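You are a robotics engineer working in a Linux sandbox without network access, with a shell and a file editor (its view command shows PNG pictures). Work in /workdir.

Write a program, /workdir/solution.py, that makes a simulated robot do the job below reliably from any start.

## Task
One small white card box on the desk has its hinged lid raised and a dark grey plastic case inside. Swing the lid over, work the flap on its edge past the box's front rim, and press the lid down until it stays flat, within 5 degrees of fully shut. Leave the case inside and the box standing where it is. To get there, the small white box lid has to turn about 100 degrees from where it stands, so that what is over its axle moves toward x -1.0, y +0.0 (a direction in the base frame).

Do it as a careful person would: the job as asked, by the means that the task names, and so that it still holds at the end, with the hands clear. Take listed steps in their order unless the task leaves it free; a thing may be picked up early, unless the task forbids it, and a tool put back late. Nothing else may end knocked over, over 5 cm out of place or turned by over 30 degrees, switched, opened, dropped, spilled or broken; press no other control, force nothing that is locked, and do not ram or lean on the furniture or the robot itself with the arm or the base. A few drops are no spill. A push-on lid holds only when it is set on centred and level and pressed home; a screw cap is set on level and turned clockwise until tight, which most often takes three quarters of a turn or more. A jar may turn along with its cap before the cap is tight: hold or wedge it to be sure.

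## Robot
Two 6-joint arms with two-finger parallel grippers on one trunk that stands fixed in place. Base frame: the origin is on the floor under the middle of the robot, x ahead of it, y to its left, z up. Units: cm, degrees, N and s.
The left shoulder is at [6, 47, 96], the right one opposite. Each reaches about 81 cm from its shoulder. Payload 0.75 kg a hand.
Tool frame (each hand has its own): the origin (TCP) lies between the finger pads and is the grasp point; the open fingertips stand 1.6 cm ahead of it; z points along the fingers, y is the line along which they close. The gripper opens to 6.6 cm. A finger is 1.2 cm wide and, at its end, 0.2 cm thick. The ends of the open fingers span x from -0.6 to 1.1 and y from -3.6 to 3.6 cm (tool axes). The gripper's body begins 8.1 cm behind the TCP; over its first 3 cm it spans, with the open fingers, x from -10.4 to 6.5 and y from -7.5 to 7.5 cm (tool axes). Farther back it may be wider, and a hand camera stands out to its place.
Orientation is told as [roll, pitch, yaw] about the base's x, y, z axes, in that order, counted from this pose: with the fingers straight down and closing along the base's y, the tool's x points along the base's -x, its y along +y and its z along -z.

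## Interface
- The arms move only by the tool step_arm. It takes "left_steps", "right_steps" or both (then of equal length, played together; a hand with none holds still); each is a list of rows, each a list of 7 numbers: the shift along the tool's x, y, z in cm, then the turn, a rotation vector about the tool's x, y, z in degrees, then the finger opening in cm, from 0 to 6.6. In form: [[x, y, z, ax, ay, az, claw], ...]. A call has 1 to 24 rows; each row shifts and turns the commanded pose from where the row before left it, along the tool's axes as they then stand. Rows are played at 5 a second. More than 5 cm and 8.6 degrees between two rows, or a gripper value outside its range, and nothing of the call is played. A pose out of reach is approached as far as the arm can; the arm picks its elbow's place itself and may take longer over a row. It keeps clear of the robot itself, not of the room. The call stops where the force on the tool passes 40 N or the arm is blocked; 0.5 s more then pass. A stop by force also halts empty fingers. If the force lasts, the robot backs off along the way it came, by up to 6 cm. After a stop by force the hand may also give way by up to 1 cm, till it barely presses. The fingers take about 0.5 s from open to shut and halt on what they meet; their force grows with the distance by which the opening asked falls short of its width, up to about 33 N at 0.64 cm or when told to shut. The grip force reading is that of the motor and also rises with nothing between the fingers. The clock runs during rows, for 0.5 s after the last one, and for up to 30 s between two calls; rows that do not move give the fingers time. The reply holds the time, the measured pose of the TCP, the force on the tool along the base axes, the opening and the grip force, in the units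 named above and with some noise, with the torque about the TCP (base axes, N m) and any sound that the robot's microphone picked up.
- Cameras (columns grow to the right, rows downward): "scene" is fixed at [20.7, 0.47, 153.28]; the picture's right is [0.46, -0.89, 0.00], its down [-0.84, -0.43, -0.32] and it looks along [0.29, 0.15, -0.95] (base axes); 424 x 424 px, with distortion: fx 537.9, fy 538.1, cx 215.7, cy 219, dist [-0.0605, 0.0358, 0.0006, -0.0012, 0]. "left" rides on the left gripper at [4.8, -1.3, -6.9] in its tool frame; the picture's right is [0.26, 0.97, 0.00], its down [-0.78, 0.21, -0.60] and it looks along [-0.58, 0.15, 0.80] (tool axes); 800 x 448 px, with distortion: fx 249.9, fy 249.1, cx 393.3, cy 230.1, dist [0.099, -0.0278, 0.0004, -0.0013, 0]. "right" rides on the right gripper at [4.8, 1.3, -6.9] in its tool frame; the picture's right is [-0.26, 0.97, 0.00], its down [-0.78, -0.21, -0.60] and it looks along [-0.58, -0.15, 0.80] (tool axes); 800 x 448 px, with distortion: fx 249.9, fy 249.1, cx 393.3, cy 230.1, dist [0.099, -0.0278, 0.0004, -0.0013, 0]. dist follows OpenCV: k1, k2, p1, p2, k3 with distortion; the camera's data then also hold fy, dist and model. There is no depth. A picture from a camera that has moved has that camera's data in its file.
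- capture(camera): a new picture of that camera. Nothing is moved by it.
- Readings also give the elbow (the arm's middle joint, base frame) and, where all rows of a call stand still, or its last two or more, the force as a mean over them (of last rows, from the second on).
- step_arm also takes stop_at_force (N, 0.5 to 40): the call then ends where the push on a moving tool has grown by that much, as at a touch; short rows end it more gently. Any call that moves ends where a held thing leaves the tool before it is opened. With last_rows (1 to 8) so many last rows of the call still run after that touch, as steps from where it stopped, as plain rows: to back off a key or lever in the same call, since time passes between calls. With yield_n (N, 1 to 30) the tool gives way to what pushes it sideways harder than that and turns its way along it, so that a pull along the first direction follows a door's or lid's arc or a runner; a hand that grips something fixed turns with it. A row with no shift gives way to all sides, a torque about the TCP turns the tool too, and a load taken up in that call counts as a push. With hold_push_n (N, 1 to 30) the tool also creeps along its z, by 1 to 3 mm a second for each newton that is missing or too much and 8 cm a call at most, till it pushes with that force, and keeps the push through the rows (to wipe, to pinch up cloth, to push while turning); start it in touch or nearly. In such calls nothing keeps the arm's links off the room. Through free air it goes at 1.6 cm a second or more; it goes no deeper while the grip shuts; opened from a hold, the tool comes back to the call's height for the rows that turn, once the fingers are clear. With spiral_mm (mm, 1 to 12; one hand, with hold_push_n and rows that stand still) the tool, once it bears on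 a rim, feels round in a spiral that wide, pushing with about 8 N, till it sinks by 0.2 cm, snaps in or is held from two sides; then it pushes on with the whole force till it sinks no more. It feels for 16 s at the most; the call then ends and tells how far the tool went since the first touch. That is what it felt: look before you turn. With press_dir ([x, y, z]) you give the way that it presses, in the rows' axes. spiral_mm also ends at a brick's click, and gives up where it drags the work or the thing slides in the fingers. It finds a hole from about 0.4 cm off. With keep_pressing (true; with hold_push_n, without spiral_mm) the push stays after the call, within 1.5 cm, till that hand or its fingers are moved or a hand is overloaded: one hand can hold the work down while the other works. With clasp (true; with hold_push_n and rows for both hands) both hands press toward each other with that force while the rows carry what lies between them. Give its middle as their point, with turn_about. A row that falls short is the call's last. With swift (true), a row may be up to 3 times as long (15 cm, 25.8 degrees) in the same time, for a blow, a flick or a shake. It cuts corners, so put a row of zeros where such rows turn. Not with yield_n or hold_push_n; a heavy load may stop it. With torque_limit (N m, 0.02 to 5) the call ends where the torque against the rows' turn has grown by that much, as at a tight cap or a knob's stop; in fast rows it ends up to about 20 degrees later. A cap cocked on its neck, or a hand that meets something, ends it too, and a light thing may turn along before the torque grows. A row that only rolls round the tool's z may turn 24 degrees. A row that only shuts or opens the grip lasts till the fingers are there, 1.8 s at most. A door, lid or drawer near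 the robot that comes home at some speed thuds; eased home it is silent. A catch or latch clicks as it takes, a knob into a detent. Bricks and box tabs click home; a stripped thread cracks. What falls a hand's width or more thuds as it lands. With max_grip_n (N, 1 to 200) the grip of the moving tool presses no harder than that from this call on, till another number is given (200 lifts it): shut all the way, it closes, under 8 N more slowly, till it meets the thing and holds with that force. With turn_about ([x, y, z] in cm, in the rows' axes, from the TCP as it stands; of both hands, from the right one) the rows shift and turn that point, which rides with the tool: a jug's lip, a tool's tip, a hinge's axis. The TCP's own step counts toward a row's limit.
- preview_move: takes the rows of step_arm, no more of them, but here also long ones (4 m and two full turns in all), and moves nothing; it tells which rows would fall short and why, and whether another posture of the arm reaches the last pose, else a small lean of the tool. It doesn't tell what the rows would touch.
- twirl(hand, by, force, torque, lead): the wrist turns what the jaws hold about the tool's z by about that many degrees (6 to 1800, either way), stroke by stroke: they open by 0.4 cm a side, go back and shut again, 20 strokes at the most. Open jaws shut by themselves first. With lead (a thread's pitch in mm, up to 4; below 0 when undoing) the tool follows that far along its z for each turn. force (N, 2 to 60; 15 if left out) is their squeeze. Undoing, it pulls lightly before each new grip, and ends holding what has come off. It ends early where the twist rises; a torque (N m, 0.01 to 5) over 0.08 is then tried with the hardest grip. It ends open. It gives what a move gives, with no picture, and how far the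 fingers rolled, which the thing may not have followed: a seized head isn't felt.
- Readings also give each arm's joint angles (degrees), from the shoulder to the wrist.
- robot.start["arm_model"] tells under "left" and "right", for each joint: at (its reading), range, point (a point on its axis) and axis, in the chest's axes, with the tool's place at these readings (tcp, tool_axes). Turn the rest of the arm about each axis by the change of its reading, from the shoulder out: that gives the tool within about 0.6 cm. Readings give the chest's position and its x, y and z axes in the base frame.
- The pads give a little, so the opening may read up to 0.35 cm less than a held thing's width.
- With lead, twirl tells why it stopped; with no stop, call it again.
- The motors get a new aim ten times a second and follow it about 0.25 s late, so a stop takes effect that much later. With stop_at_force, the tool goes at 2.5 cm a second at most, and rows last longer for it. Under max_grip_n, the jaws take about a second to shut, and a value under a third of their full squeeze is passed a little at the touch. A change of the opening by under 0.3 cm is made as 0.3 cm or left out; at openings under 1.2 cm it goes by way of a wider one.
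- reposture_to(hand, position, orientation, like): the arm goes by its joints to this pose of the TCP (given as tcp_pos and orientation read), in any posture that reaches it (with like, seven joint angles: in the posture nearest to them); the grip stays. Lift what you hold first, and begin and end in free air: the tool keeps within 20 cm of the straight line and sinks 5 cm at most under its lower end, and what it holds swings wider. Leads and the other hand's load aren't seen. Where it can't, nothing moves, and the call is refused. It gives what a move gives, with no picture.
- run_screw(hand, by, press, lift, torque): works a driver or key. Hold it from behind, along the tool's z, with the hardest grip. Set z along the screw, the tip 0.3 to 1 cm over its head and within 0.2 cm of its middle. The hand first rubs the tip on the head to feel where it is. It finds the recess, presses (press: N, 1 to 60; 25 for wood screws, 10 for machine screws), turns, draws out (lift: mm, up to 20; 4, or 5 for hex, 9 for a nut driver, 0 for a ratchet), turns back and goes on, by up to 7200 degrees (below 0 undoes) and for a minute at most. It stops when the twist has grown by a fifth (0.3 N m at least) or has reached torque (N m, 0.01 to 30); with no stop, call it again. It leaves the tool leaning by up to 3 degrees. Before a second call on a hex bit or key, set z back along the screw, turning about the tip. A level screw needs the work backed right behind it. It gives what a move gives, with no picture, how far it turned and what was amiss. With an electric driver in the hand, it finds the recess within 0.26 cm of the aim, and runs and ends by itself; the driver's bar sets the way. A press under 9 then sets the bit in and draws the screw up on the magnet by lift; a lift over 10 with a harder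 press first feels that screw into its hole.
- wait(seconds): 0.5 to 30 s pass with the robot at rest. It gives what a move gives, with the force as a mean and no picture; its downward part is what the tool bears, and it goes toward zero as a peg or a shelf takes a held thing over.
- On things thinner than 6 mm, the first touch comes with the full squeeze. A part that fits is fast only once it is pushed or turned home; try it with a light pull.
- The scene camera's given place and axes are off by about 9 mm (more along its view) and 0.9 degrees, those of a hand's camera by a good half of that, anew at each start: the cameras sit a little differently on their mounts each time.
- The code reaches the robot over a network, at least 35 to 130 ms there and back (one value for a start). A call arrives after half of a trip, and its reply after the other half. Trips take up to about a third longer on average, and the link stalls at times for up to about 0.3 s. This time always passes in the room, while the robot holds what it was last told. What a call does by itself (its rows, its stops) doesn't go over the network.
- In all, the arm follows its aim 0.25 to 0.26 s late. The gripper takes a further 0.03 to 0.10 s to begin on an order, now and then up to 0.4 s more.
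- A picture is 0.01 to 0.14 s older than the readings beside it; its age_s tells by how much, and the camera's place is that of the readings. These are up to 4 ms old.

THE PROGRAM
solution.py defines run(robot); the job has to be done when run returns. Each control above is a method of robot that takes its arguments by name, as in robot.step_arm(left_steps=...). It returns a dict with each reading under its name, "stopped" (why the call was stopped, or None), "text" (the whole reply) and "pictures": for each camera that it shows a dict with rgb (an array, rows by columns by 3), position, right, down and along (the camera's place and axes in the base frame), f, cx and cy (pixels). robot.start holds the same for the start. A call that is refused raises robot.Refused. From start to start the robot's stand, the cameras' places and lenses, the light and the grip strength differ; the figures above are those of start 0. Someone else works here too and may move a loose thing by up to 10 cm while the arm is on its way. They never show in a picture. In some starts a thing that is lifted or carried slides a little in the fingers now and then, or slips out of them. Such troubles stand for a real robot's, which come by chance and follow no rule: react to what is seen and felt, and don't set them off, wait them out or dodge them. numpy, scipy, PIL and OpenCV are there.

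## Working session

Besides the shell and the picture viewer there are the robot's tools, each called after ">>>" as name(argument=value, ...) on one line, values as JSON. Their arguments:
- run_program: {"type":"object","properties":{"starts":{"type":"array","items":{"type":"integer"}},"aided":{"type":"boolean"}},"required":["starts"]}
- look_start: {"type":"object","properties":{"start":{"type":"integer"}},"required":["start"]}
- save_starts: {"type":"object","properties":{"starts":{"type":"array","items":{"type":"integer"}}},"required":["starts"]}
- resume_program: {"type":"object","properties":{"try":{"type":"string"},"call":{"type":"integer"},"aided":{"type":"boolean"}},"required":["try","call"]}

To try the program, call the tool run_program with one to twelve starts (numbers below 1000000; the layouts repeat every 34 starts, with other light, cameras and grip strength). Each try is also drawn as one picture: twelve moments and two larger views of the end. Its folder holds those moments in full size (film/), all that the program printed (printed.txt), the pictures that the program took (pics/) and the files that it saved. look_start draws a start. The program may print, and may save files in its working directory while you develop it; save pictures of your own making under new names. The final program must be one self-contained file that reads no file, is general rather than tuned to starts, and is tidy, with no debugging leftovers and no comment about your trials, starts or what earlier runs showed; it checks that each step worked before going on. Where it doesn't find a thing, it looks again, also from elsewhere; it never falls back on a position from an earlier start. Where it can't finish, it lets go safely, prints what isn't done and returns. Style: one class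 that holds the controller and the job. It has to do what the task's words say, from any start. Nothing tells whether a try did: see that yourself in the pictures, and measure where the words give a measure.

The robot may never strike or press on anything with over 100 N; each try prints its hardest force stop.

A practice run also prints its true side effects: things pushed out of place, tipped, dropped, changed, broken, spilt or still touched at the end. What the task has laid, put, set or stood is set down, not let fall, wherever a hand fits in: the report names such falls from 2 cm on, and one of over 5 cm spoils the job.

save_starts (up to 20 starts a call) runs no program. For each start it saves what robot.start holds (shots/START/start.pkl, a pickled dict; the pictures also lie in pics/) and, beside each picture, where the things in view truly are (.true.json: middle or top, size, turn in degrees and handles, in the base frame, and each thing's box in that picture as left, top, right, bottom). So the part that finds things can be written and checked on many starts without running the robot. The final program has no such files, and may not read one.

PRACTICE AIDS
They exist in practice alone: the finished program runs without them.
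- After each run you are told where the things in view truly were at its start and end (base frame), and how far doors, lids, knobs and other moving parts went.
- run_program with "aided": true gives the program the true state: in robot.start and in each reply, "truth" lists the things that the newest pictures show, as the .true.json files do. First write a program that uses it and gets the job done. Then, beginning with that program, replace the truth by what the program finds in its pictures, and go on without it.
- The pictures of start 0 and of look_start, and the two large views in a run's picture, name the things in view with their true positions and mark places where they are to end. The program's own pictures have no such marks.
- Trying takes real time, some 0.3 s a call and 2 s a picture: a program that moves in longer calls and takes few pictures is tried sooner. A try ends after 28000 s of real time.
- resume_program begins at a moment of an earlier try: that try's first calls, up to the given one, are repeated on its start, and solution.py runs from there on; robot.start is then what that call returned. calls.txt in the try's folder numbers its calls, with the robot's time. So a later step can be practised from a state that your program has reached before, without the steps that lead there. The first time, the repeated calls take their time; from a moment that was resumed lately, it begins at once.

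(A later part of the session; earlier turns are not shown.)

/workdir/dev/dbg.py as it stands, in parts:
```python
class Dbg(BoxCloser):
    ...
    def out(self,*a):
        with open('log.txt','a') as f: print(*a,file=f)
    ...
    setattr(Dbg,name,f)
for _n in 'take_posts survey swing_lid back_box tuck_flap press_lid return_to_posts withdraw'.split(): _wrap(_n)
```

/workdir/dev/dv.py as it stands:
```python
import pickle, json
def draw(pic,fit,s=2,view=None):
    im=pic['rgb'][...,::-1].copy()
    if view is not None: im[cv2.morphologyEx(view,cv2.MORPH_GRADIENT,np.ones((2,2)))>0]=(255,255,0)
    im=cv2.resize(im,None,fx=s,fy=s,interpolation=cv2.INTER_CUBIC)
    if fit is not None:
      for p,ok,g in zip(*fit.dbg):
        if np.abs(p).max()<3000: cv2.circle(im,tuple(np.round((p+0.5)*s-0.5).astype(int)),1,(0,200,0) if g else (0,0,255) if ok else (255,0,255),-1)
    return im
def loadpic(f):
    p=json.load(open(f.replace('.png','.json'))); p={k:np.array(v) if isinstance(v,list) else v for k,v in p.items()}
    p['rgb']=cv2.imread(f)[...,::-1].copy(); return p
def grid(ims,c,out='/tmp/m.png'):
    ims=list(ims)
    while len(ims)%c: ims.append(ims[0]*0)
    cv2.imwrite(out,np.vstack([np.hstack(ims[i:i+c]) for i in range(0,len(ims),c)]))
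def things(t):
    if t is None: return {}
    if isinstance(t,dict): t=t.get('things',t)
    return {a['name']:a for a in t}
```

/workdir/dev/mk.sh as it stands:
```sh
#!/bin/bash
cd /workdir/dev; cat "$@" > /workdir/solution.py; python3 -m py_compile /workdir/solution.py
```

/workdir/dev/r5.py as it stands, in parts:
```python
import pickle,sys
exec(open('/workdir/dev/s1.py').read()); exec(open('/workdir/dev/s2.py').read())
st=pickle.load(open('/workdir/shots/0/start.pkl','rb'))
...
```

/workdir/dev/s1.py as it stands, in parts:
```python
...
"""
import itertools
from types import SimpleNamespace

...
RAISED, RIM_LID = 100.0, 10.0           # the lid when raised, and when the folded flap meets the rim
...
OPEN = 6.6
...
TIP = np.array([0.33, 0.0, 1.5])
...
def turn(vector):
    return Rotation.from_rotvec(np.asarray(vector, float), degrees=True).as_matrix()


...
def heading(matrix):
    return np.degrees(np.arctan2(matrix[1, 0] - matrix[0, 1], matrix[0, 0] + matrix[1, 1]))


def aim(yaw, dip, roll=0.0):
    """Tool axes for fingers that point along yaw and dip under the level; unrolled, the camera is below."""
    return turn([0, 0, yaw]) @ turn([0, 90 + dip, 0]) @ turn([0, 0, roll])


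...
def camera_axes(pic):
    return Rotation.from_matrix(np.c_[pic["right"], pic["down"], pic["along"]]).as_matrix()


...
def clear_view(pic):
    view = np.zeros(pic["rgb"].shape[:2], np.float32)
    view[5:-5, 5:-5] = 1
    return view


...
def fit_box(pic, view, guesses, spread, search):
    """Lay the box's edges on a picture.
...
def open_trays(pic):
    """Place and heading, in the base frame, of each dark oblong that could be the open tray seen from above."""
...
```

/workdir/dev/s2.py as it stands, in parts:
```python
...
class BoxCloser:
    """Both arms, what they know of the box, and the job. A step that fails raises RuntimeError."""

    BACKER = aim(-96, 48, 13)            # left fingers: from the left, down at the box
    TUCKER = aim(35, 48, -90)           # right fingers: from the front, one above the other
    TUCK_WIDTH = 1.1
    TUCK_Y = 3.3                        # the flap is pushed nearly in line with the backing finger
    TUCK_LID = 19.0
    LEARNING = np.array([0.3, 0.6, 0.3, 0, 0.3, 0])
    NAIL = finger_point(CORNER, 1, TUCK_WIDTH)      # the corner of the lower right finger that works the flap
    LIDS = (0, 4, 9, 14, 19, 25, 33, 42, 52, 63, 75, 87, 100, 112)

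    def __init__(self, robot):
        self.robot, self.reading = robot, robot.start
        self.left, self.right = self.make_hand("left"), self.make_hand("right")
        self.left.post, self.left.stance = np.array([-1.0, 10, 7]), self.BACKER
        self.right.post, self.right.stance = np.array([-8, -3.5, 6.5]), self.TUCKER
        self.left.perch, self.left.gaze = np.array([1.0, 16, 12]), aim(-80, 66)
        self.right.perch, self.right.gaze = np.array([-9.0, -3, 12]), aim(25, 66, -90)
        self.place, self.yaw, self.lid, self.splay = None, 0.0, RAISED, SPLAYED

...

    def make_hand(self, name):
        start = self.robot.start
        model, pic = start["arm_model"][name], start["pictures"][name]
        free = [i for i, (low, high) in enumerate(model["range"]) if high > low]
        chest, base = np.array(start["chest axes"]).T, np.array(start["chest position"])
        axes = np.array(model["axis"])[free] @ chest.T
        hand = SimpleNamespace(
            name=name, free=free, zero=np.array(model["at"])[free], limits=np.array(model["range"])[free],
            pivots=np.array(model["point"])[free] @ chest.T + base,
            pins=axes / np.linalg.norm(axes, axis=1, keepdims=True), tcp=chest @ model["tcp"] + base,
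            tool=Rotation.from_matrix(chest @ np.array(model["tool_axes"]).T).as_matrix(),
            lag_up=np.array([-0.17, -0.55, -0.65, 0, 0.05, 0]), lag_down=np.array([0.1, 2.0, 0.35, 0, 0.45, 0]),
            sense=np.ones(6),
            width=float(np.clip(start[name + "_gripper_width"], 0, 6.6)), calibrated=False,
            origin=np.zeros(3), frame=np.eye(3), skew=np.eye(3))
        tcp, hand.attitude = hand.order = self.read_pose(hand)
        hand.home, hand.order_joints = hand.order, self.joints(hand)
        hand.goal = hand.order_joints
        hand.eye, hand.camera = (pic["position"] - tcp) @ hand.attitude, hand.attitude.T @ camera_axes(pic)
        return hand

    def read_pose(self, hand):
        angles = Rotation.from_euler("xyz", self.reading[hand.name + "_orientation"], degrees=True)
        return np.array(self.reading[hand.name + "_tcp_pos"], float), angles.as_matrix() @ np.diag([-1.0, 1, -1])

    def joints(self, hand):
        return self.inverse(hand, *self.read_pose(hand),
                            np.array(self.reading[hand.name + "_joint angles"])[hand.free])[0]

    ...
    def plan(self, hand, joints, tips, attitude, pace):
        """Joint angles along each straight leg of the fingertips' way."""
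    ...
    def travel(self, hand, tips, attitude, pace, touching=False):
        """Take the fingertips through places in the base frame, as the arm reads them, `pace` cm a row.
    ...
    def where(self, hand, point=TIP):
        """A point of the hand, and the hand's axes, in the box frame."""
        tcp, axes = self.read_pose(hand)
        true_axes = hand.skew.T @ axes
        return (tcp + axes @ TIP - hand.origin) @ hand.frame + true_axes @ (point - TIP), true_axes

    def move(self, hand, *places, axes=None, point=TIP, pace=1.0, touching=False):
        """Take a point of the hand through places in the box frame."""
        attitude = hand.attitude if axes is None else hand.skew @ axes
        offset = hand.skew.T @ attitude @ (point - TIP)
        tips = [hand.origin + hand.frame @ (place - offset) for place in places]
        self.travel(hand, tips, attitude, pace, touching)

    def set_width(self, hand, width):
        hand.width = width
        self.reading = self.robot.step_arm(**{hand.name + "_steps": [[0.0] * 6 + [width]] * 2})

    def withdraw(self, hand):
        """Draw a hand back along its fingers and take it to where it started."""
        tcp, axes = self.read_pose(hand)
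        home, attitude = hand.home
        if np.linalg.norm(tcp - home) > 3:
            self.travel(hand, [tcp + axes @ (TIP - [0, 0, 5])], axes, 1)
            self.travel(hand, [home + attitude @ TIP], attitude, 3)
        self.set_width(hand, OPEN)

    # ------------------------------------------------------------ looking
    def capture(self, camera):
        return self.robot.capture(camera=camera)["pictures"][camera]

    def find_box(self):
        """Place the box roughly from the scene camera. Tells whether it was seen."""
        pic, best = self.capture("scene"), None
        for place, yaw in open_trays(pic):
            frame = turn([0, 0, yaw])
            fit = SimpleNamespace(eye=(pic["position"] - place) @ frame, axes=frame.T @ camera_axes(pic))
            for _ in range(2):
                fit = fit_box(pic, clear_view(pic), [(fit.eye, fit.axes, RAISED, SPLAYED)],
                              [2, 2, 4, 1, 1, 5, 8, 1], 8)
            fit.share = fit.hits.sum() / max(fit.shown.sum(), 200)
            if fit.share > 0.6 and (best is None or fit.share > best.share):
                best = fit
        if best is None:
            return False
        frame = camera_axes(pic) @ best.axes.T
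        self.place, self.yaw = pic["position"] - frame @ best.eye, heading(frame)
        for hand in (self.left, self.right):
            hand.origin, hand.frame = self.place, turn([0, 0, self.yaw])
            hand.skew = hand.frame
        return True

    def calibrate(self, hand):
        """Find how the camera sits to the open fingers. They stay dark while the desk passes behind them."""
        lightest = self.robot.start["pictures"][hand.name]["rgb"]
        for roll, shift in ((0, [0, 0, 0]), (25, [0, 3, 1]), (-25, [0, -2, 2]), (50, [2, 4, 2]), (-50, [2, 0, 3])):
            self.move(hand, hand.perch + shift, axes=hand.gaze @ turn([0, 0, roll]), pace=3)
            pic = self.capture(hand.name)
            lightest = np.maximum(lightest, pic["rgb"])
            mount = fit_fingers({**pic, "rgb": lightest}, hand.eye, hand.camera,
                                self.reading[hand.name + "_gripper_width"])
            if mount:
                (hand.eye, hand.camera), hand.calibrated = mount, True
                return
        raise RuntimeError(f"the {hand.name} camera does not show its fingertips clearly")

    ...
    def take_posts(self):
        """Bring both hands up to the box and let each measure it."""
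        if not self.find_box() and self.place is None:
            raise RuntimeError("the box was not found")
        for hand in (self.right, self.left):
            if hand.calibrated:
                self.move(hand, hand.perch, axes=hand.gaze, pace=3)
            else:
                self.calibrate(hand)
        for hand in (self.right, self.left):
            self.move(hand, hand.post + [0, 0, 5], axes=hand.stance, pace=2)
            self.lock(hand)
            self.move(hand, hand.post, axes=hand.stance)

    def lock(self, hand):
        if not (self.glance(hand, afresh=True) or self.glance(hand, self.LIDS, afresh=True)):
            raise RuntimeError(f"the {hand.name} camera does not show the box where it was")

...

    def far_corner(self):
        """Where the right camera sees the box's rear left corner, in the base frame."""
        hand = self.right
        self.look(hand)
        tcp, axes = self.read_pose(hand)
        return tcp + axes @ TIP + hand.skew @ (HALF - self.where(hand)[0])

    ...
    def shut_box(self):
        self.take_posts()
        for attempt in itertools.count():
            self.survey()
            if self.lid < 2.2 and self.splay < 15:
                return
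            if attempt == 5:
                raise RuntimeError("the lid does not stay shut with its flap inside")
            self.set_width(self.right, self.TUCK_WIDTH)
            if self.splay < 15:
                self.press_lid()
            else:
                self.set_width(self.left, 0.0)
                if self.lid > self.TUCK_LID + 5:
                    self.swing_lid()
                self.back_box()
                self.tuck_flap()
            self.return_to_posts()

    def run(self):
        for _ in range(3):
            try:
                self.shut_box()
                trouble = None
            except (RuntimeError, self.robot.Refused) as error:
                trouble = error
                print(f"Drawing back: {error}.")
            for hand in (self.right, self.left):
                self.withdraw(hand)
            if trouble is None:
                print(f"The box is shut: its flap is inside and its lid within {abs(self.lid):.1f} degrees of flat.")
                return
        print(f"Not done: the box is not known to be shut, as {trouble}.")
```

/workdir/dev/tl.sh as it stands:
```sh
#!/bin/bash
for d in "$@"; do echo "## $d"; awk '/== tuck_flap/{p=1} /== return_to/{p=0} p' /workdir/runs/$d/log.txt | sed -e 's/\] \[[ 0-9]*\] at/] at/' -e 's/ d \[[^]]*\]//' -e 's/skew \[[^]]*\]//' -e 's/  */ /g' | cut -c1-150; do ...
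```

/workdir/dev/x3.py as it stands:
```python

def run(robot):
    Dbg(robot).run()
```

```bash
cd /workdir; cp dev/s2.py dev/s2_e.py; python3 - <<'EOF'
s=open('dev/s2.py').read()
def rep(a,b):
    global s
    assert s.count(a)==1,(s.count(a),a)
    s=s.replace(a,b)
rep('''    BACKER = aim(-96, 48, 13)            # left fingers: from the left, down at the box
    TUCKER = aim(35, 48, -90)           # right fingers: from the front, one above the other
    TUCK_WIDTH''','''    LOOKOUTS = np.array([[36.0, 28, 98], [38, 15, 98], [42, 22, 103]])     # of the left hand, in the base frame
    TUCK_WIDTH''')
rep('''        self.left, self.right = self.make_hand("left"), self.make_hand("right")
        self.left.post, self.left.stance = np.array([-1.0, 10, 7]), self.BACKER
        self.right.post, self.right.stance = np.array([-8, -3.5, 6.5]), self.TUCKER
        self.left.perch, self.left.gaze = np.array([1.0, 16, 12]), aim(-80, 66)
        self.right.perch, self.right.gaze = np.array([-9.0, -3, 12]), aim(25, 66, -90)
''','''        # The left fingers come from the left, the right ones from the front and one above the other.
        # A hand checks its camera at its perch, watches from its post, and must reach its far places.
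        self.left = self.make_hand(
            "left", side=1, perch=np.array([1.0, 16, 12]), gaze=aim(-80, 66), post=np.array([-1.0, 10, 7]),
            far=[[6.8, 2.4, 7], [5, 3, 1.5]], stances=[aim(yaw, 48, 13) for yaw in (-96, -85, -72, -60)])
        self.right = self.make_hand(
            "right", side=-1, perch=np.array([-9.0, -3, 12]), gaze=aim(25, 66, -90), post=np.array([-8, -3.5, 6.5]),
            far=[[-1.8, 4, 2.5]], stances=[aim(yaw, dip, -90) for yaw, dip in ((35, 48), (43, 42), (50, 36))])
''')
rep('def make_hand(self, name):','def make_hand(self, name, **places):')
rep('''            sense=np.ones(6),
            width=float(np.clip(start[name + "_gripper_width"], 0, 6.6)), calibrated=False,
            origin=np.zeros(3), frame=np.eye(3), skew=np.eye(3))
''','''            sense=np.ones(6), width=OPEN, calibrated=False, stance=None,
            origin=np.zeros(3), frame=np.eye(3), skew=np.eye(3), **places)
''')
rep('''        hand.home, hand.order_joints = hand.order, self.joints(hand)
        hand.goal = hand.order_joints
''','''        hand.goal = hand.order_joints = self.joints(hand)
''')
rep('''    def withdraw(self, hand):
        """Draw a hand back along its fingers and take it to where it started."""
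        tcp, axes = self.read_pose(hand)
        home, attitude = hand.home
        if np.linalg.norm(tcp - home) > 3:
            self.travel(hand, [tcp + axes @ (TIP - [0, 0, 5])], axes, 1)
            self.travel(hand, [home + attitude @ TIP], attitude, 3)
        self.set_width(hand, OPEN)
''','''    def choose_stance(self, hand):
        """Settle on the first of a hand's stances in which it reaches its far places."""
        tips = [hand.origin + hand.frame @ place for place in hand.far]
        for stance in hand.stances:
            with contextlib.suppress(RuntimeError):
                self.plan(hand, self.joints(hand), tips, hand.skew @ stance, 3)
                hand.stance = stance
                return
        raise RuntimeError(f"the box is out of the {hand.name} hand's reach")

    def withdraw(self, lookout):
        """Draw each hand back from the box along its fingers, take it to its side of a lookout, and open it."""
        for hand in (self.right, self.left):
            if self.place is not None and self.where(hand)[0][2] < 12:
                tcp, axes = self.read_pose(hand)
                self.travel(hand, [tcp + axes @ (TIP - [0, 0, 5])], axes, 1)
            self.travel(hand, [lookout * [1, hand.side, 1]], aim(0, 90), 3)
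            if hand.width != OPEN:
                self.set_width(hand, OPEN)
''')
a=s.index('    def find_box(self):'); b=s.index('    def calibrate(self')
s=s[:a]+'''    def find_box(self, camera):
        """Place the box roughly: by its open tray, or else near where it last was. Tells whether it was seen."""
        pic, fits = self.capture(camera), []
        leads = [(place, [yaw], RAISED, 8) for place, yaw in open_trays(pic)]
        if self.place is not None and camera == "scene":
            leads.append((self.place, self.yaw + np.arange(-24, 25, 8), self.lid, 80))
        for place, yaws, lid, search in leads:
            guesses = [((pic["position"] - place) @ turn([0, 0, yaw]), turn([0, 0, -yaw]) @ camera_axes(pic),
                        lid, self.splay) for yaw in yaws]
            fit = fit_box(pic, clear_view(pic), guesses, [search / 4, search / 4, 4, 1, 1, 5, 8, 1], search)
            fits.append(fit_box(pic, clear_view(pic), [(fit.eye, fit.axes, fit.lid, fit.splay)],
                                [2, 2, 4, 1, 1, 5, 8, 1], 8))
        shares = [fit.hits.sum() / max(fit.shown.sum(), 2.2 * fit.lid, 120) for fit in fits]
        if max(shares, default=0) < 0.6:
            return False
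        best = fits[np.argmax(shares)]
        frame = camera_axes(pic) @ best.axes.T
        self.place, self.yaw = pic["position"] - frame @ best.eye, heading(frame)
        for hand in (self.left, self.right):
            hand.origin, hand.frame = self.place, turn([0, 0, self.yaw])
            hand.skew = hand.frame
        return True

    def search(self):
        """Stand the hands aside and look for the box; if it does not show, look from other places."""
        for lookout in self.LOOKOUTS:
            self.withdraw(lookout)
            if any(self.find_box(camera) for camera in ("scene", "right", "left")):
                return
        raise RuntimeError("the box was not found")

'''+s[b:]
rep('''        if not self.find_box() and self.place is None:
            raise RuntimeError("the box was not found")
        for hand in (self.right, self.left):
            if hand.calibrated:
                self.move(hand, hand.perch, axes=hand.gaze, pace=3)
            else:
                self.calibrate(hand)
        for hand in (self.right, self.left):
            self.move(hand, hand.post + [0, 0, 5], axes=hand.stance, pace=2)
            self.lock(hand)
            self.move(hand, hand.post, axes=hand.stance)
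''','''        for hand in (self.right, self.left):
            if not hand.calibrated:
                self.calibrate(hand)
        for hand in (self.right, self.left):
            self.choose_stance(hand)
            self.move(hand, hand.post + [0, 0, 5], axes=hand.stance, pace=2)
            self.lock(hand)
            self.choose_stance(hand)
            self.move(hand, hand.post, axes=hand.stance)
''')
rep('''        self.take_posts()
        for attempt''','''        self.search()
        self.take_posts()
        for attempt''')
a=s.index('    def run(self):')
s=s[:a]+'''    def run(self):
        troubles = []
        while len(troubles) < 4:
            try:
                self.shut_box()
                self.withdraw(self.LOOKOUTS[0])
                print(f"The box is shut: its flap is inside and its lid {max(self.lid, 0):.1f} degrees from flat.")
                return
            except (RuntimeError, self.robot.Refused) as error:
                troubles.append(error)
                print(f"Drawing back: {error}.")
        with contextlib.suppress(RuntimeError, self.robot.Refused):
            self.withdraw(self.LOOKOUTS[0])
        print(f"Not done: the box is not known to be shut, as {troubles[-1]}.")
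'''
open('dev/s2.py','w').write(s)
s=open('dev/s1.py').read()
rep('import itertools\n','import contextlib\nimport itertools\n')
open('dev/s1.py','w').write(s)
s=open('dev/dbg.py').read()
rep('''    def find_box(self):
        r=super().find_box(); self.out('scene',''','''    def find_box(self,camera):
        r=super().find_box(camera); self.out(camera,''')
rep("    def far_corner(self):","""    def choose_stance(self,hand):
        super().choose_stance(hand); k=[i for i,a in enumerate(hand.stances) if a is hand.stance][0]; self.out('stance',hand.name,k)
        if k: print(hand.name,'stance',k,end='; ')
    def far_corner(self):""")
rep("'take_posts survey","'search take_posts survey")
open('dev/dbg.py','w').write(s)
EOF
python3 - <<'EOF'
exec(open('/workdir/dev/s1.py').read())
print(aim(0,90).round(2))
EOF
```

```text
[[-1.  0.  0.]
 [ 0.  1.  0.]
 [-0.  0. -1.]]
```

```bash
cd /workdir; python3 - <<'EOF'
s=open('dev/s2.py').read()
a='''                return
        raise RuntimeError("the box was not found")
'''
assert a in s
s=s.replace(a,'''                return
        if self.place is None:
            raise RuntimeError("the box was not found")
''')
open('dev/s2.py','w').write(s)
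EOF
dev/mk.sh s1.py s2.py dv.py dbg.py x3.py
```

```text
(no output)
```

>>> run_program(starts=[12,31,33,44,48], aided=true)

```text
start 12: the program ran to its end; ended at 112 s after 80 calls; force stops 0; side effects: none; picture: runs/024_start12/film.png
truly, at the start (base frame, cm): small white box lid middle [54.0, 6.1, 76.4], turned to 99.6 degrees (shut 0.0, open 150.0); small white box tuck flap middle [54.1, 6.1, 79.5], turned to -36.6 degrees (shut -40.0, open 20.0); board case middle [50.5, 6.0, 72.0], turned -90.0 degrees; small white box middle [50.4, 6.0, 71.9], turned -90.0 degrees; brown camera box middle [55.5, 5.1, 73.0], turned -91.0 degrees; brown camera box lid middle [57.0, 5.1, 73.0], turned to -0.0 degrees (shut 0.0, open 150.0); right ear cup middle [66.7, 3.1, 75.6], turned to 0.0 degrees (shut 0.0, open 25.0); headphones middle [69.6, -3.9, 74.4], turned -90.0 degrees; right speaker grille middle [81.1, 28.3, 84.9], turned -91.0 degrees; desk crank middle [40.7, 9.6, 60.2], turned to -0.0 degrees (shut 0.0, open 14400.0); left ear cup middle [72.5, 3.1, 75.6], turned to -0.0 degrees (shut 0.0, open -25.0); headphone pouch middle [74.5, 0.8, 71.2], turned -90.0 degrees; mouse mat middle [48.9, 35.4, 56.9], turned -90.0 degrees; wooden writing slope middle [55.7, 62.4, 74.1], turned -89.0 degrees
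truly, at the end (base frame, cm): small white box lid middle [50.8, 6.0, 73.3], turned to -0.0 degrees (shut 0.0, open 150.0); small white box middle [50.8, 6.0, 71.9], turned -86.0 degrees; brown camera box middle [55.6, 5.1, 73.0], turned -89.0 degrees; brown camera box lid middle [57.1, 5.1, 73.0], turned to -0.0 degrees (shut 0.0, open 150.0); desk crank middle [40.7, 9.6, 60.2], turned to -0.0 degrees (shut 0.0, open 14400.0)
truly, parts that move: small white box lid turns from 0 (shut) to 150 (open) degrees: 99.6 at the start, -0 to 99.6 on the way, -0 at the end; small white box tuck flap turns from -40 (shut) to 20 (open) degrees: -36.6 at the start, -36.9 to 20 on the way, -0.2 at the end; brown camera box lid turns from 0 (shut) to 150 (open) degrees: -0 at the start, -0 to -0 on the way, -0 at the end; right ear cup turns from 0 (shut) to 25 (open) degrees: 0 at the start, 0 to 0 on the way, 0 at the end; desk crank turns from 0 (shut) to 14400 (open) degrees: -0 at the start, -0 to -0 on the way, -0 at the end; left ear cup turns from 0 (shut) to -25 (open) degrees: -0 at the start, -0 to -0 on the way, -0 at the end; right key slides from 0 (shut) to 4 (open) mm: -0 at the start, -0 to -0 on the way, -0 at the end; down key slides from 0 (shut) to 4 (open) mm: -0 at the start, -0 to -0 on the way, -0 at the end
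right stance 1; surve  99.8/37 (99.6/-36.6); swing  20.3/38 (20.3/-36.9); tuck_  15.1/-19 (14.1/19.9); [ ([107, 126, 0], [118, 126, 1]) ([88, 94, 2], [92, 94, 43]) ] surve  6.5/-3 (5.9/4.1); [ ([48, 102, 0], [50, 102, 0]) ([56, 70, 0], [60, 70, 40]) ] surve  -0.2/-3 (-0.0/-0.2); The box is shut: its flap is inside and its lid 0.0 degrees from flat.

start 31: the program ran to its end; ended at 115 s after 79 calls; force stops 0; side effects: none; picture: runs/024_start31/film.png
truly, at the start (base frame, cm): small white box lid middle [49.0, 1.1, 76.4], turned to 99.6 degrees (shut 0.0, open 150.0); small white box tuck flap middle [49.1, 1.1, 79.5], turned to -36.6 degrees (shut -40.0, open 20.0); board case middle [45.5, 1.0, 72.0], turned -90.0 degrees; brown camera box middle [50.5, 0.1, 73.0], turned -91.0 degrees; small white box middle [45.4, 1.0, 71.9], turned -90.0 degrees; brown camera box lid middle [52.0, 0.1, 73.0], turned to -0.0 degrees (shut 0.0, open 150.0); right ear cup middle [61.7, -1.9, 75.6], turned to 0.0 degrees (shut 0.0, open 25.0); headphones middle [64.6, -8.9, 74.4], turned -90.0 degrees; left ear cup middle [67.5, -1.9, 75.6], turned to -0.0 degrees (shut 0.0, open -25.0); desk crank middle [35.7, 4.6, 60.2], turned to -0.0 degrees (shut 0.0, open 14400.0); headphone pouch middle [69.5, -4.2, 71.2], turned -90.0 degrees; right speaker grille middle [76.1, 23.3, 84.9], turned -91.0 degrees; computer mouse middle [40.8, 30.5, 59.0], turned -77.0 degrees; mouse mat middle [43.9, 30.4, 56.9], turned -90.0 degrees
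truly, at the end (base frame, cm): small white box lid middle [45.7, 1.0, 73.3], turned to -0.0 degrees (shut 0.0, open 150.0); small white box middle [45.7, 1.0, 71.9], turned -87.0 degrees; brown camera box middle [50.5, 0.1, 73.0], turned -91.0 degrees; computer mouse middle [40.8, 30.5, 59.0], turned -77.0 degrees; wooden writing slope middle [50.7, 57.4, 74.1], turned -89.0 degrees; brown camera box lid middle [52.0, 0.1, 73.0], turned to -0.0 degrees (shut 0.0, open 150.0); headphones middle [64.6, -8.9, 74.4], turned -90.0 degrees; right speaker grille middle [76.1, 23.3, 84.9], turned -91.0 degrees; mouse mat middle [43.9, 30.4, 56.9], turned -90.0 degrees; right ear cup middle [61.7, -1.9, 75.6], turned to 0.0 degrees (shut 0.0, open 25.0)
truly, parts that move: small white box lid turns from 0 (shut) to 150 (open) degrees: 99.6 at the start, -0 to 99.6 on the way, -0 at the end; small white box tuck flap turns from -40 (shut) to 20 (open) degrees: -36.6 at the start, -36.9 to 20 on the way, -0.2 at the end; brown camera box lid turns from 0 (shut) to 150 (open) degrees: -0 at the start, -0 to -0 on the way, -0 at the end; right ear cup turns from 0 (shut) to 25 (open) degrees: 0 at the start, 0 to 0 on the way, 0 at the end; left ear cup turns from 0 (shut) to -25 (open) degrees: -0 at the start, -0 to -0 on the way, -0 at the end; desk crank turns from 0 (shut) to 14400 (open) degrees: -0 at the start, -0 to -0 on the way, -0 at the end
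surve  99.2/37 (99.6/-36.6); swing  20.7/37 (20.7/-36.9); tuck_  9.4/-18 (12.8/12.1); [ ([64, 116, 0], [68, 116, 1]) ([66, 84, 1], [68, 84, 42]) ] surve  4.2/-3 (3.5/2.8); [ ([89, 96, 0], [91, 96, 0]) ([54, 62, 1], [56, 62, 40]) ] surve  -0.0/-3 (-0.0/-0.2); The box is shut: its flap is inside and its lid 0.0 degrees from flat.

start 33: the program ran to its end; ended at 111 s after 83 calls; force stops 0; side effects: none; picture: runs/024_start33/film.png
truly, at the start (base frame, cm): small white box lid middle [49.0, 1.1, 76.4], turned to 99.6 degrees (shut 0.0, open 150.0); small white box tuck flap middle [49.1, 1.1, 79.5], turned to -36.6 degrees (shut -40.0, open 20.0); board case middle [45.5, 1.0, 72.0], turned -90.0 degrees; small white box middle [45.4, 1.0, 71.9], turned -90.0 degrees; right ear cup middle [61.7, -1.9, 75.6], turned to 0.0 degrees (shut 0.0, open 25.0); desk crank middle [35.7, 4.6, 60.2], turned to -0.0 degrees (shut 0.0, open 14400.0); left ear cup middle [67.5, -1.9, 75.6], turned to -0.0 degrees (shut 0.0, open -25.0); right speaker grille middle [76.1, 23.3, 84.9], turned -91.0 degrees; headphones middle [64.6, -8.9, 74.4], turned -90.0 degrees; computer mouse middle [40.8, 30.5, 59.0], turned -77.0 degrees; mouse mat middle [43.9, 30.4, 56.9], turned -90.0 degrees; headphone pouch middle [69.5, -4.2, 71.2], turned -90.0 degrees
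truly, at the end (base frame, cm): small white box lid middle [45.7, 1.0, 73.3], turned to -0.0 degrees (shut 0.0, open 150.0); small white box middle [45.7, 1.0, 71.9], turned -86.0 degrees; brown camera box middle [50.5, 0.1, 73.0], turned -90.0 degrees; computer mouse middle [40.8, 30.5, 59.0], turned -77.0 degrees; brown camera box lid middle [52.0, 0.1, 73.0], turned to -0.0 degrees (shut 0.0, open 150.0); wooden writing slope middle [50.7, 57.4, 74.1], turned -89.0 degrees; right speaker grille middle [76.1, 23.3, 84.9], turned -91.0 degrees; headphones middle [64.6, -8.9, 74.4], turned -90.0 degrees; mouse mat middle [43.9, 30.4, 56.9], turned -90.0 degrees; right ear cup middle [61.7, -1.9, 75.6], turned to 0.0 degrees (shut 0.0, open 25.0)
truly, parts that move: small white box lid turns from 0 (shut) to 150 (open) degrees: 99.6 at the start, -0 to 99.6 on the way, -0 at the end; small white box tuck flap turns from -40 (shut) to 20 (open) degrees: -36.6 at the start, -36.9 to 20 on the way, -0.2 at the end; right ear cup turns from 0 (shut) to 25 (open) degrees: 0 at the start, 0 to 0 on the way, 0 at the end; desk crank turns from 0 (shut) to 14400 (open) degrees: -0 at the start, -0 to -0 on the way, -0 at the end; left ear cup turns from 0 (shut) to -25 (open) degrees: -0 at the start, -0 to -0 on the way, -0 at the end; right key slides from 0 (shut) to 4 (open) mm: -0 at the start, -0 to -0 on the way, -0 at the end; down key slides from 0 (shut) to 4 (open) mm: -0 at the start, -0 to -0 on the way, -0 at the end; left key slides from 0 (shut) to 4 (open) mm: -0 at the start, -0 to -0 on the way, -0 at the end
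surve  99.9/37 (99.6/-36.6); swing  18.5/36 (18.4/-36.9); tuck_  14.7/-20 (13.8/19.5); [ ([114, 105, 1], [118, 107, 1]) ([86, 92, 1], [90, 93, 43]) ] surve  6.6/-3 (5.9/4.1); [ ([88, 103, 0], [91, 103, 0]) ([56, 70, 1], [59, 70, 40]) ] surve  -0.1/-3 (-0.0/-0.2); The box is shut: its flap is inside and its lid 0.0 degrees from flat.

start 44: the program ran to its end; ended at 117 s after 89 calls; force stops 0; side effects: none; picture: runs/024_start44/film.png
truly, at the start (base frame, cm): small white box lid middle [49.0, -3.9, 76.4], turned to 99.6 degrees (shut 0.0, open 150.0); small white box tuck flap middle [49.1, -3.9, 79.5], turned to -36.6 degrees (shut -40.0, open 20.0); board case middle [45.5, -4.0, 72.0], turned -90.0 degrees; small white box middle [45.4, -4.0, 71.9], turned -90.0 degrees; brown camera box middle [50.5, -4.9, 73.0], turned -91.0 degrees; brown camera box lid middle [52.0, -4.9, 73.0], turned to -0.0 degrees (shut 0.0, open 150.0); right ear cup middle [61.7, -6.9, 75.6], turned to 0.0 degrees (shut 0.0, open 25.0); headphones middle [64.6, -13.9, 74.4], turned -90.0 degrees; left ear cup middle [67.5, -6.9, 75.6], turned to -0.0 degrees (shut 0.0, open -25.0); desk crank middle [35.7, -0.4, 60.2], turned to -0.0 degrees (shut 0.0, open 14400.0); headphone pouch middle [69.5, -9.1, 71.2], turned -90.0 degrees; computer mouse middle [40.8, 25.5, 59.0], turned -77.0 degrees
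truly, at the end (base frame, cm): small white box lid middle [45.4, -3.7, 73.3], turned to -0.0 degrees (shut 0.0, open 150.0); brown camera box middle [50.5, -4.9, 73.0], turned -91.0 degrees; small white box middle [45.4, -3.7, 71.9], turned -91.0 degrees; brown camera box lid middle [52.0, -4.9, 73.0], turned to -0.0 degrees (shut 0.0, open 150.0); wooden writing slope middle [50.6, 52.4, 74.1], turned -89.0 degrees; headphones middle [64.6, -13.9, 74.4], turned -90.0 degrees; right ear cup middle [61.7, -6.9, 75.6], turned to 0.0 degrees (shut 0.0, open 25.0); right key middle [34.6, 37.0, 59.3], slid to -0.0 (shut 0.0, open 0.4); computer mouse middle [40.8, 25.5, 59.0], turned -77.0 degrees; down key middle [34.6, 38.9, 59.3], slid to -0.0 (shut 0.0, open 0.4); left key middle [34.6, 40.8, 59.3], slid to -0.0 (shut 0.0, open 0.4); right ctrl key middle [34.6, 43.4, 59.3], slid to -0.0 (shut 0.0, open 0.4); mouse mat middle [43.9, 25.4, 56.9], turned -90.0 degrees; right speaker grille middle [76.1, 18.3, 84.9], turned -91.0 degrees; left ear cup middle [67.5, -6.9, 75.6], turned to -0.0 degrees (shut 0.0, open -25.0)
truly, parts that move: small white box lid turns from 0 (shut) to 150 (open) degrees: 99.6 at the start, -0 to 99.6 on the way, -0 at the end; small white box tuck flap turns from -40 (shut) to 20 (open) degrees: -36.6 at the start, -36.9 to 20 on the way, -0.2 at the end; brown camera box lid turns from 0 (shut) to 150 (open) degrees: -0 at the start, -0 to -0 on the way, -0 at the end; right ear cup turns from 0 (shut) to 25 (open) degrees: 0 at the start, 0 to 0 on the way, 0 at the end; left ear cup turns from 0 (shut) to -25 (open) degrees: -0 at the start, -0 to -0 on the way, -0 at the end; desk crank turns from 0 (shut) to 14400 (open) degrees: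 -0 at the start, -0 to -0 on the way, -0 at the end; right key slides from 0 (shut) to 4 (open) mm: -0 at the start, -0 to -0 on the way, -0 at the end; down key slides from 0 (shut) to 4 (open) mm: -0 at the start, -0 to -0 on the way, -0 at the end
left stance 1; surve  100.4/37 (99.6/-36.6); swing  18.7/39 (18.4/-36.9); tuck_  14.1/-20 (13.6/20.0); [ ([109, 81, 1], [112, 112, 1]) ([84, 71, 5], [84, 78, 42]) ] surve  5.8/-3 (5.1/3.7); [ ([89, 57, 0], [91, 58, 0]) ([40, 49, 37], [58, 56, 39]) ] surve  0.0/-3 (-0.0/-0.2); The box is shut: its flap is inside and its lid 0.0 degrees from flat.

start 48: the program ran to its end; ended at 117 s after 87 calls; force stops 0; side effects: none; picture: runs/024_start48/film.png
truly, at the start (base frame, cm): small white box lid middle [49.0, 1.1, 76.4], turned to 99.6 degrees (shut 0.0, open 150.0); small white box tuck flap middle [49.1, 1.1, 79.5], turned to -36.6 degrees (shut -40.0, open 20.0); board case middle [45.5, 1.0, 72.0], turned -90.0 degrees; small white box middle [45.4, 1.0, 71.9], turned -90.0 degrees; brown camera box middle [50.5, 0.1, 73.0], turned -91.0 degrees; brown camera box lid middle [52.0, 0.1, 73.0], turned to -0.0 degrees (shut 0.0, open 150.0); right ear cup middle [61.7, -1.9, 75.6], turned to 0.0 degrees (shut 0.0, open 25.0); headphones middle [64.6, -8.9, 74.4], turned -90.0 degrees; desk crank middle [35.7, 4.6, 60.2], turned to -0.0 degrees (shut 0.0, open 14400.0); left ear cup middle [67.5, -1.9, 75.6], turned to -0.0 degrees (shut 0.0, open -25.0)
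truly, at the end (base frame, cm): small white box lid middle [45.7, 1.2, 73.4], turned to 1.0 degrees (shut 0.0, open 150.0); board case middle [45.9, 1.2, 72.0], turned -86.0 degrees; small white box middle [45.7, 1.2, 71.9], turned -86.0 degrees; brown camera box middle [50.7, 0.1, 73.0], turned -86.0 degrees; computer mouse middle [40.8, 30.5, 59.0], turned -77.0 degrees; brown camera box lid middle [52.2, 0.2, 73.0], turned to -0.0 degrees (shut 0.0, open 150.0); headphones middle [64.6, -8.9, 74.4], turned -90.0 degrees; right speaker grille middle [76.1, 23.3, 84.9], turned -91.0 degrees; mouse mat middle [43.9, 30.4, 56.9], turned -90.0 degrees; right ear cup middle [61.7, -1.9, 75.6], turned to 0.0 degrees (shut 0.0, open 25.0)
truly, parts that move: small white box lid turns from 0 (shut) to 150 (open) degrees: 99.6 at the start, 1 to 99.6 on the way, 1 at the end; small white box tuck flap turns from -40 (shut) to 20 (open) degrees: -36.6 at the start, -36.9 to 20 on the way, 0.8 at the end; brown camera box lid turns from 0 (shut) to 150 (open) degrees: -0 at the start, -0 to -0 on the way, -0 at the end; right ear cup turns from 0 (shut) to 25 (open) degrees: 0 at the start, 0 to 0 on the way, 0 at the end; desk crank turns from 0 (shut) to 14400 (open) degrees: -0 at the start, -0 to -0 on the way, -0 at the end; left ear cup turns from 0 (shut) to -25 (open) degrees: -0 at the start, -0 to -0 on the way, -0 at the end; right key slides from 0 (shut) to 4 (open) mm: -0 at the start, -0 to -0 on the way, -0 at the end; down key slides from 0 (shut) to 4 (open) mm: -0 at the start, -0 to -0 on the way, -0 at the end
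surve  99.1/37 (99.6/-36.6); swing  19.9/35 (19.9/-36.9); tuck_  11.7/-20 (11.2/20.0); [ ([75, 123, 0], [77, 123, 1]) ([74, 90, 1], [76, 90, 42]) ] surve  5.8/-3 (6.2/4.2); [ ([49, 110, 0], [52, 110, 0]) ([47, 74, 1], [50, 74, 40]) ] surve  0.9/-3 (1.0/0.8); The box is shut: its flap is inside and its lid 0.9 degrees from flat.
```

```bash
cd /workdir; dev/tl.sh 024_start31 024_start48 024_start44; grep -h BAD runs/024_*/log.txt | cut -c1-150; grep -A3 '== search' runs/024_*/log.txt | cut -c1-150; tail -12 runs/024_start44/log.txt | cut -c1-150; ls runs/024_start44/fit*pkl | tail -3
```

```text
## 024_start31
== tuck_flap
t=52.2 r -> [-5.5 0.5 5.5] err [-0.03 0.1 -0.15] ('L', array([3.69, 3.68, 1.72]))
 #42 r ok lid 18.9 sp 37 [77 54 33] at [-5.33 0.69 5.46] TRUE [45.3, 1.1, 71.9] -89.0 lid 18.9 splay 36.9
t=54.3 r -> [-4.21 2.6 4.68] err [-0.02 0.13 0.19] ('L', array([3.72, 3.66, 1.78]))
 #43 r ok lid 19.1 sp 37 [64 46 29] at [-4.11 2.83 4.88] TRUE [45.3, 1.1, 71.9] -89.0 lid 18.9 splay 36.9
t=55.6 r -> [-3.36 3.15 4.39] err [-0. 0.13 -0.11] ('L', array([3.72, 3.65, 1.81]))
 #44 r ok lid 19.3 sp 36 [59 43 24] at [-3.31 3.28 4.34] s 0.82 o 0.33 TRUE [45.3, 1.1, 71.9] -89.0 lid 18.9 splay 36.9
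t=58.3 r -> [-2.74 3.3 4.18] err [ 0. -0.08 0.05] ('L', array([3.74, 3.62, 1.85]))
 #45 r ok lid 17.4 sp 22 [35 43 18] at [-2.79 3.16 4.25] s 0.25 o 0.15 TRUE [45.4, 1.1, 71.9] -89.0 lid 17.0 splay 26.8
t=60.5 r -> [-2.45 3.3 3.94] err [ 0. -0.12 -0.02] ('L', array([3.8 , 3.67, 1.89]))
 #46 r ok lid 20.0 sp -18 [57 39 22] at [-2.53 3.35 3.9 ] s 0.71 o 0.08 TRUE [45.6, 1.0, 71.9] -88.0 lid 18.7 splay -20.0
t=63.2 r -> [-2.58 3.3 3.51] err [-0.04 -0.18 -0.14] ('L', array([3.81, 3.66, 1.94]))
 #47 r ok lid 9.4 sp -18 [48 46 0] at [-2.72 3.03 3.37] s 0.18 o 0.06 TRUE [45.7, 1.0, 71.9] -87.0 lid 12.8 splay -12.1
t=66.5 r -> [-2.64 3.3 2.81] err [0.08 0.05 0.07] ('L', array([3.88, 3.69, 2.03]))
t=70.1 r -> [-3.9 2.9 3.6] err [-0.26 -0.03 -0.44] ('L', array([3.84, 3.63, 2.08]))
t=71.5 l -> [4.3 8. 5. ] err [-0.04 0.01 -0.27] ('L', array([4.26, 8.01, 4.73]))
## 024_start48
== tuck_flap
t=51.6 r -> [-5.5 0.5 5.5] err [-0.01 -0.04 -0.1 ] ('L', array([3.67, 3.59, 1.84]))
 #43 r ok lid 19.4 sp 37 [65 43 24] at [-5.42 0.29 5.16] TRUE [45.3, 1.0, 71.9] -89.0 lid 19.4 splay 36.9
t=53.9 r -> [-4.19 2.6 4.75] err [ 0.07 -0.14 -0.08] ('L', array([3.66, 3.58, 1.88]))
 #44 r ok lid 19.4 sp 36 [49 37 24] at [-4.17 2.45 4.63] TRUE [45.3, 1.0, 71.9] -89.0 lid 19.4 splay 36.9
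t=55.3 r -> [-3.34 3.15 4.45] err [-0.07 -0.04 -0.11] ('L', array([3.65, 3.57, 1.92]))
 #45 r ok lid 19.6 sp 36 [47 35 17] at [-3.41 3.07 4.34] s 0.93 o 0.37 TRUE [45.3, 1.0, 71.9] -89.0 lid 19.4 splay 36.9
t=58.0 r -> [-2.73 3.3 4.23] err [-0.14 0.09 -0.02] ('L', array([3.65, 3.54, 1.98]))
 #46 r ok lid 19.8 sp 18 [45 33 17] at [-2.87 3.39 4.2 ] s 0.58 o 0.11 TRUE [45.3, 1.1, 71.9] -89.0 lid 19.2 splay 16.5
t=59.9 r -> [-2.45 3.3 3.94] err [-0.22 -0.04 -0.14] ('L', array([3.69, 3.55, 2.03]))
 #47 r ok lid 14.1 sp 4 [42 36 17] at [-2.8 3.29 3.85] s 0.23 o 0.14 TRUE [45.5, 1.0, 71.9] -88.0 lid 13.7 splay 6.0
t=61.5 r -> [-2.35 3.3 3.91] err [-0.41 0.14 -0.2 ] ('L', array([3.78, 3.62, 2.07]))
 #48 r ok lid 12.9 sp 4 [41 35 17] at [-2.82 3.31 3.7 ] s 0.26 o 0.13 TRUE [45.5, 1.1, 72.0] -89.0 lid 12.3 splay 5.6
t=63.1 r -> [-2.26 3.3 3.88] err [-0.46 0.18 -0.17] ('L', array([3.89, 3.69, 2.1 ]))
 #49 r ok lid 12.9 sp 1 [38 35 17] at [-2.8 3.32 3.68] s 0.26 o 0.12 TRUE [45.5, 1.2, 72.0] -90.0 lid 12.4 splay 2.4
t=64.6 r -> [-2.16 3.3 3.85] err [-0.44 0.2 -0.18] ('L', array([3.99, 3.73, 2.15]))
 #50 r ok lid 13.5 sp -13 [43 33 17] at [-2.71 3.43 3.6 ] s 0.37 o 0.10 TRUE [45.6, 1.3, 72.0] -90.0 lid 12.9 splay -12.2
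t=66.6 r -> [-2.29 3.3 3.44] err [-0.27 0.06 -0.17] ('L', array([4.02, 3.76, 2.2 ]))
 #51 r ok lid 11.7 sp -20 [35 34 17] at [-2.66 3.46 3.28] s 0.49 o 0.08 TRUE [45.8, 1.3, 72.0] -88.0 lid 11.2 splay -20.0
t=70.1 r -> [-2.64 3.3 2.81] err [ 0.04 0.12 -0.18] ('L', array([4.09, 3.79, 2.28]))
t=73.3 r -> [-3.9 2.9 3.6] err [-0.05 0.02 -0.48] ('L', array([3.84, 3.5 , 2.35]))
t=75.0 l -> [4.3 8. 5. ] err [ 0.02 -0.12 -0.07] ('L', array([4.32, 7.88, 4.93]))
## 024_start44
== tuck_flap
t=55.9 r -> [-5.5 0.5 5.5] err [0.09 0.02 0.05] ('L', array([3.83, 3.63, 1.52]))
 #42 r ok lid 16.5 sp 36 [72 47 34] at [-5.34 0.35 5.43] TRUE [45.4, -3.9, 71.9] -89.0 lid 16.4 splay 36.9
t=57.9 r -> [-4.28 2.6 4.38] err [ 0.15 -0.1 0.08] ('L', array([3.82, 3.61, 1.57]))
 #43 r ok lid 16.6 sp 35 [57 41 25] at [-4.1 2.47 4.42] TRUE [45.4, -3.9, 71.9] -89.0 lid 16.4 splay 36.9
t=59.2 r -> [-3.42 3.15 4.12] err [ 0.18 -0.09 -0.04] ('L', array([3.82, 3.6 , 1.6 ]))
 #44 r ok lid 16.8 sp 35 [55 38 21] at [-3.26 3.06 4.11] s 0.69 o 0.32 TRUE [45.4, -3.9, 71.9] -89.0 lid 16.4 splay 36.9
t=61.7 r -> [-2.8 3.3 3.94] err [ 0.07 -0.11 0.09] ('L', array([3.82, 3.62, 1.67]))
 #45 r ok lid 16.6 sp 8 [54 37 21] at [-2.75 3.17 4. ] s 0.34 o 0.09 TRUE [45.4, -3.9, 71.9] -90.0 lid 15.6 splay 6.7
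t=63.5 r -> [-2.45 3.3 3.94] err [-0.2 0.19 -0.05] ('L', array([3.96, 3.66, 1.72]))
 #46 r ok lid 15.8 sp -0 [51 35 21] at [-2.74 3.19 3.88] s 0.36 o 0.10 TRUE [45.4, -3.7, 72.0] -92.0 lid 14.9 splay -0.6
t=65.5 r -> [-2.35 3.3 3.91] err [-0.09 0.32 0.05] ('L', array([4.03, 3.69, 1.77]))
 #47 r ok lid 19.3 sp -20 [55 37 20] at [-2.54 3.49 3.92] s 0.61 o 0.10 TRUE [45.4, -3.6, 72.0] -92.0 lid 18.9 splay -20.0
t=67.3 r -> [-2.48 3.3 3.48] err [-0.06 0.22 -0.07] ('L', array([4.05, 3.69, 1.81]))
 #48 r ok lid 14.1 sp -20 [49 34 21] at [-2.61 3.5 3.41] s 0.61 o 0.08 TRUE [45.5, -3.6, 72.0] -92.0 lid 13.6 splay -20.0
t=70.2 r -> [-2.64 3.3 2.81] err [0.08 0.16 0.17] ('L', array([4.12, 3.73, 1.88]))
t=73.7 r -> [-3.9 2.9 3.6] err [-0.06 -0.17 -0.28] ('L', array([3.95, 3.53, 1.95]))
t=75.1 l -> [4.3 8. 5. ] err [ 0.19 -0.14 -0.32] ('L', array([4.49, 7.86, 4.68]))
  #67 r BAD lid 8.3 sp -3 [19 57  0] [60 86  0] at [-2.3   0.35  4.28] d [0. 0. 0.] s -0.88 o -0.32 skew [ 0.3 -0.5  0.3] TRUE [50.8, 6.0, 71.9] -86.0
runs/024_start12/log.txt:== search
runs/024_start12/log.txt-== withdraw
runs/024_start12/log.txt-scene True [50.4  5.3 72.7] 0.3 TRUE [50.4, 6.0, 71.9] -90.0 lid 99.6 splay 36.6
runs/024_start12/log.txt-== take_posts
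--
runs/024_start31/log.txt:== search
runs/024_start31/log.txt-== withdraw
runs/024_start31/log.txt-scene True [44.7  0.2 71.8] 0.2 TRUE [45.4, 1.0, 71.9] -90.0 lid 99.6 splay 36.6
runs/024_start31/log.txt-== take_posts
--
runs/024_start33/log.txt:== search
runs/024_start33/log.txt-== withdraw
runs/024_start33/log.txt-scene True [46.2  3.  71.6] 1.0 TRUE [45.4, 1.0, 71.9] -90.0 lid 99.6 splay 36.6
runs/024_start33/log.txt-== take_posts
--
runs/024_start44/log.txt:== search
runs/024_start44/log.txt-== withdraw
runs/024_start44/log.txt-scene True [45.5 -4.4 68.5] -0.2 TRUE [45.4, -4.0, 71.9] -90.0 lid 99.6 splay 36.6
runs/024_start44/log.txt-== take_posts
--
runs/024_start48/log.txt:== search
runs/024_start48/log.txt-== withdraw
runs/024_start48/log.txt-scene True [46.7  1.  71. ] 0.2 TRUE [45.4, 1.0, 71.9] -90.0 lid 99.6 splay 36.6
runs/024_start48/log.txt-== take_posts
t=93.8 r -> [-2.3   0.5   2.85] err [0.23 0.01 0.04]   
  #70 r ok  lid -0.0 sp -3 [27 38  0] [27 38  0] at [-2.09  0.51  2.91] d [-0.02 -0.    0.01] s -0.29 o -0.69 skew [ 1.6  2.3 -4.3] TRUE [45.5, -3.7, 
t=95.9 r -> [-2.6  0.4  4.2] err [-0.12 -0.01 -0.09]   
== return_to_posts
t=97.5 r -> [-8.  -3.5  6.5] err [0.01 0.15 0.03]   
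t=98.7 l -> [-1. 10.  7.] err [ 0.08 -0.08  0.21]   
== survey
  #78 r ok  lid -0.0 sp -3 [59 60  0] [59 60  0] at [-7.99 -4.23  6.38] d [ 0.11 -0.16  0.2 ]  skew [ 0.7  2.1 -4.5] TRUE [45.4, -3.7, 71.9] -91.0 lid
  #79 r ok  lid 0.0 sp -3 [54 60  0] [58 60  0] at [-8.   -4.25  6.4 ] d [-0.   -0.02  0.02]  skew [ 0.7  2.1 -4.6] TRUE [45.4, -3.7, 71.9] -91.0 lid 
  #87 l ok  lid 0.3 sp -3 [ 44 110   0] [ 51 110   0] at [-0.76  9.96  7.18] d [ 0.14  0.05 -0.04]  skew [ 3.5 -3.4 -8.4] TRUE [45.4, -3.7, 71.9] -91.
t=103.1 l -> [-4.3  9.5  6.5] err [ 0.13 -0.04 -0.14]   
== withdraw
runs/024_start44/fit_087.pkl
runs/024_start44/fit_088.pkl
runs/024_start44/fit_089.pkl
```

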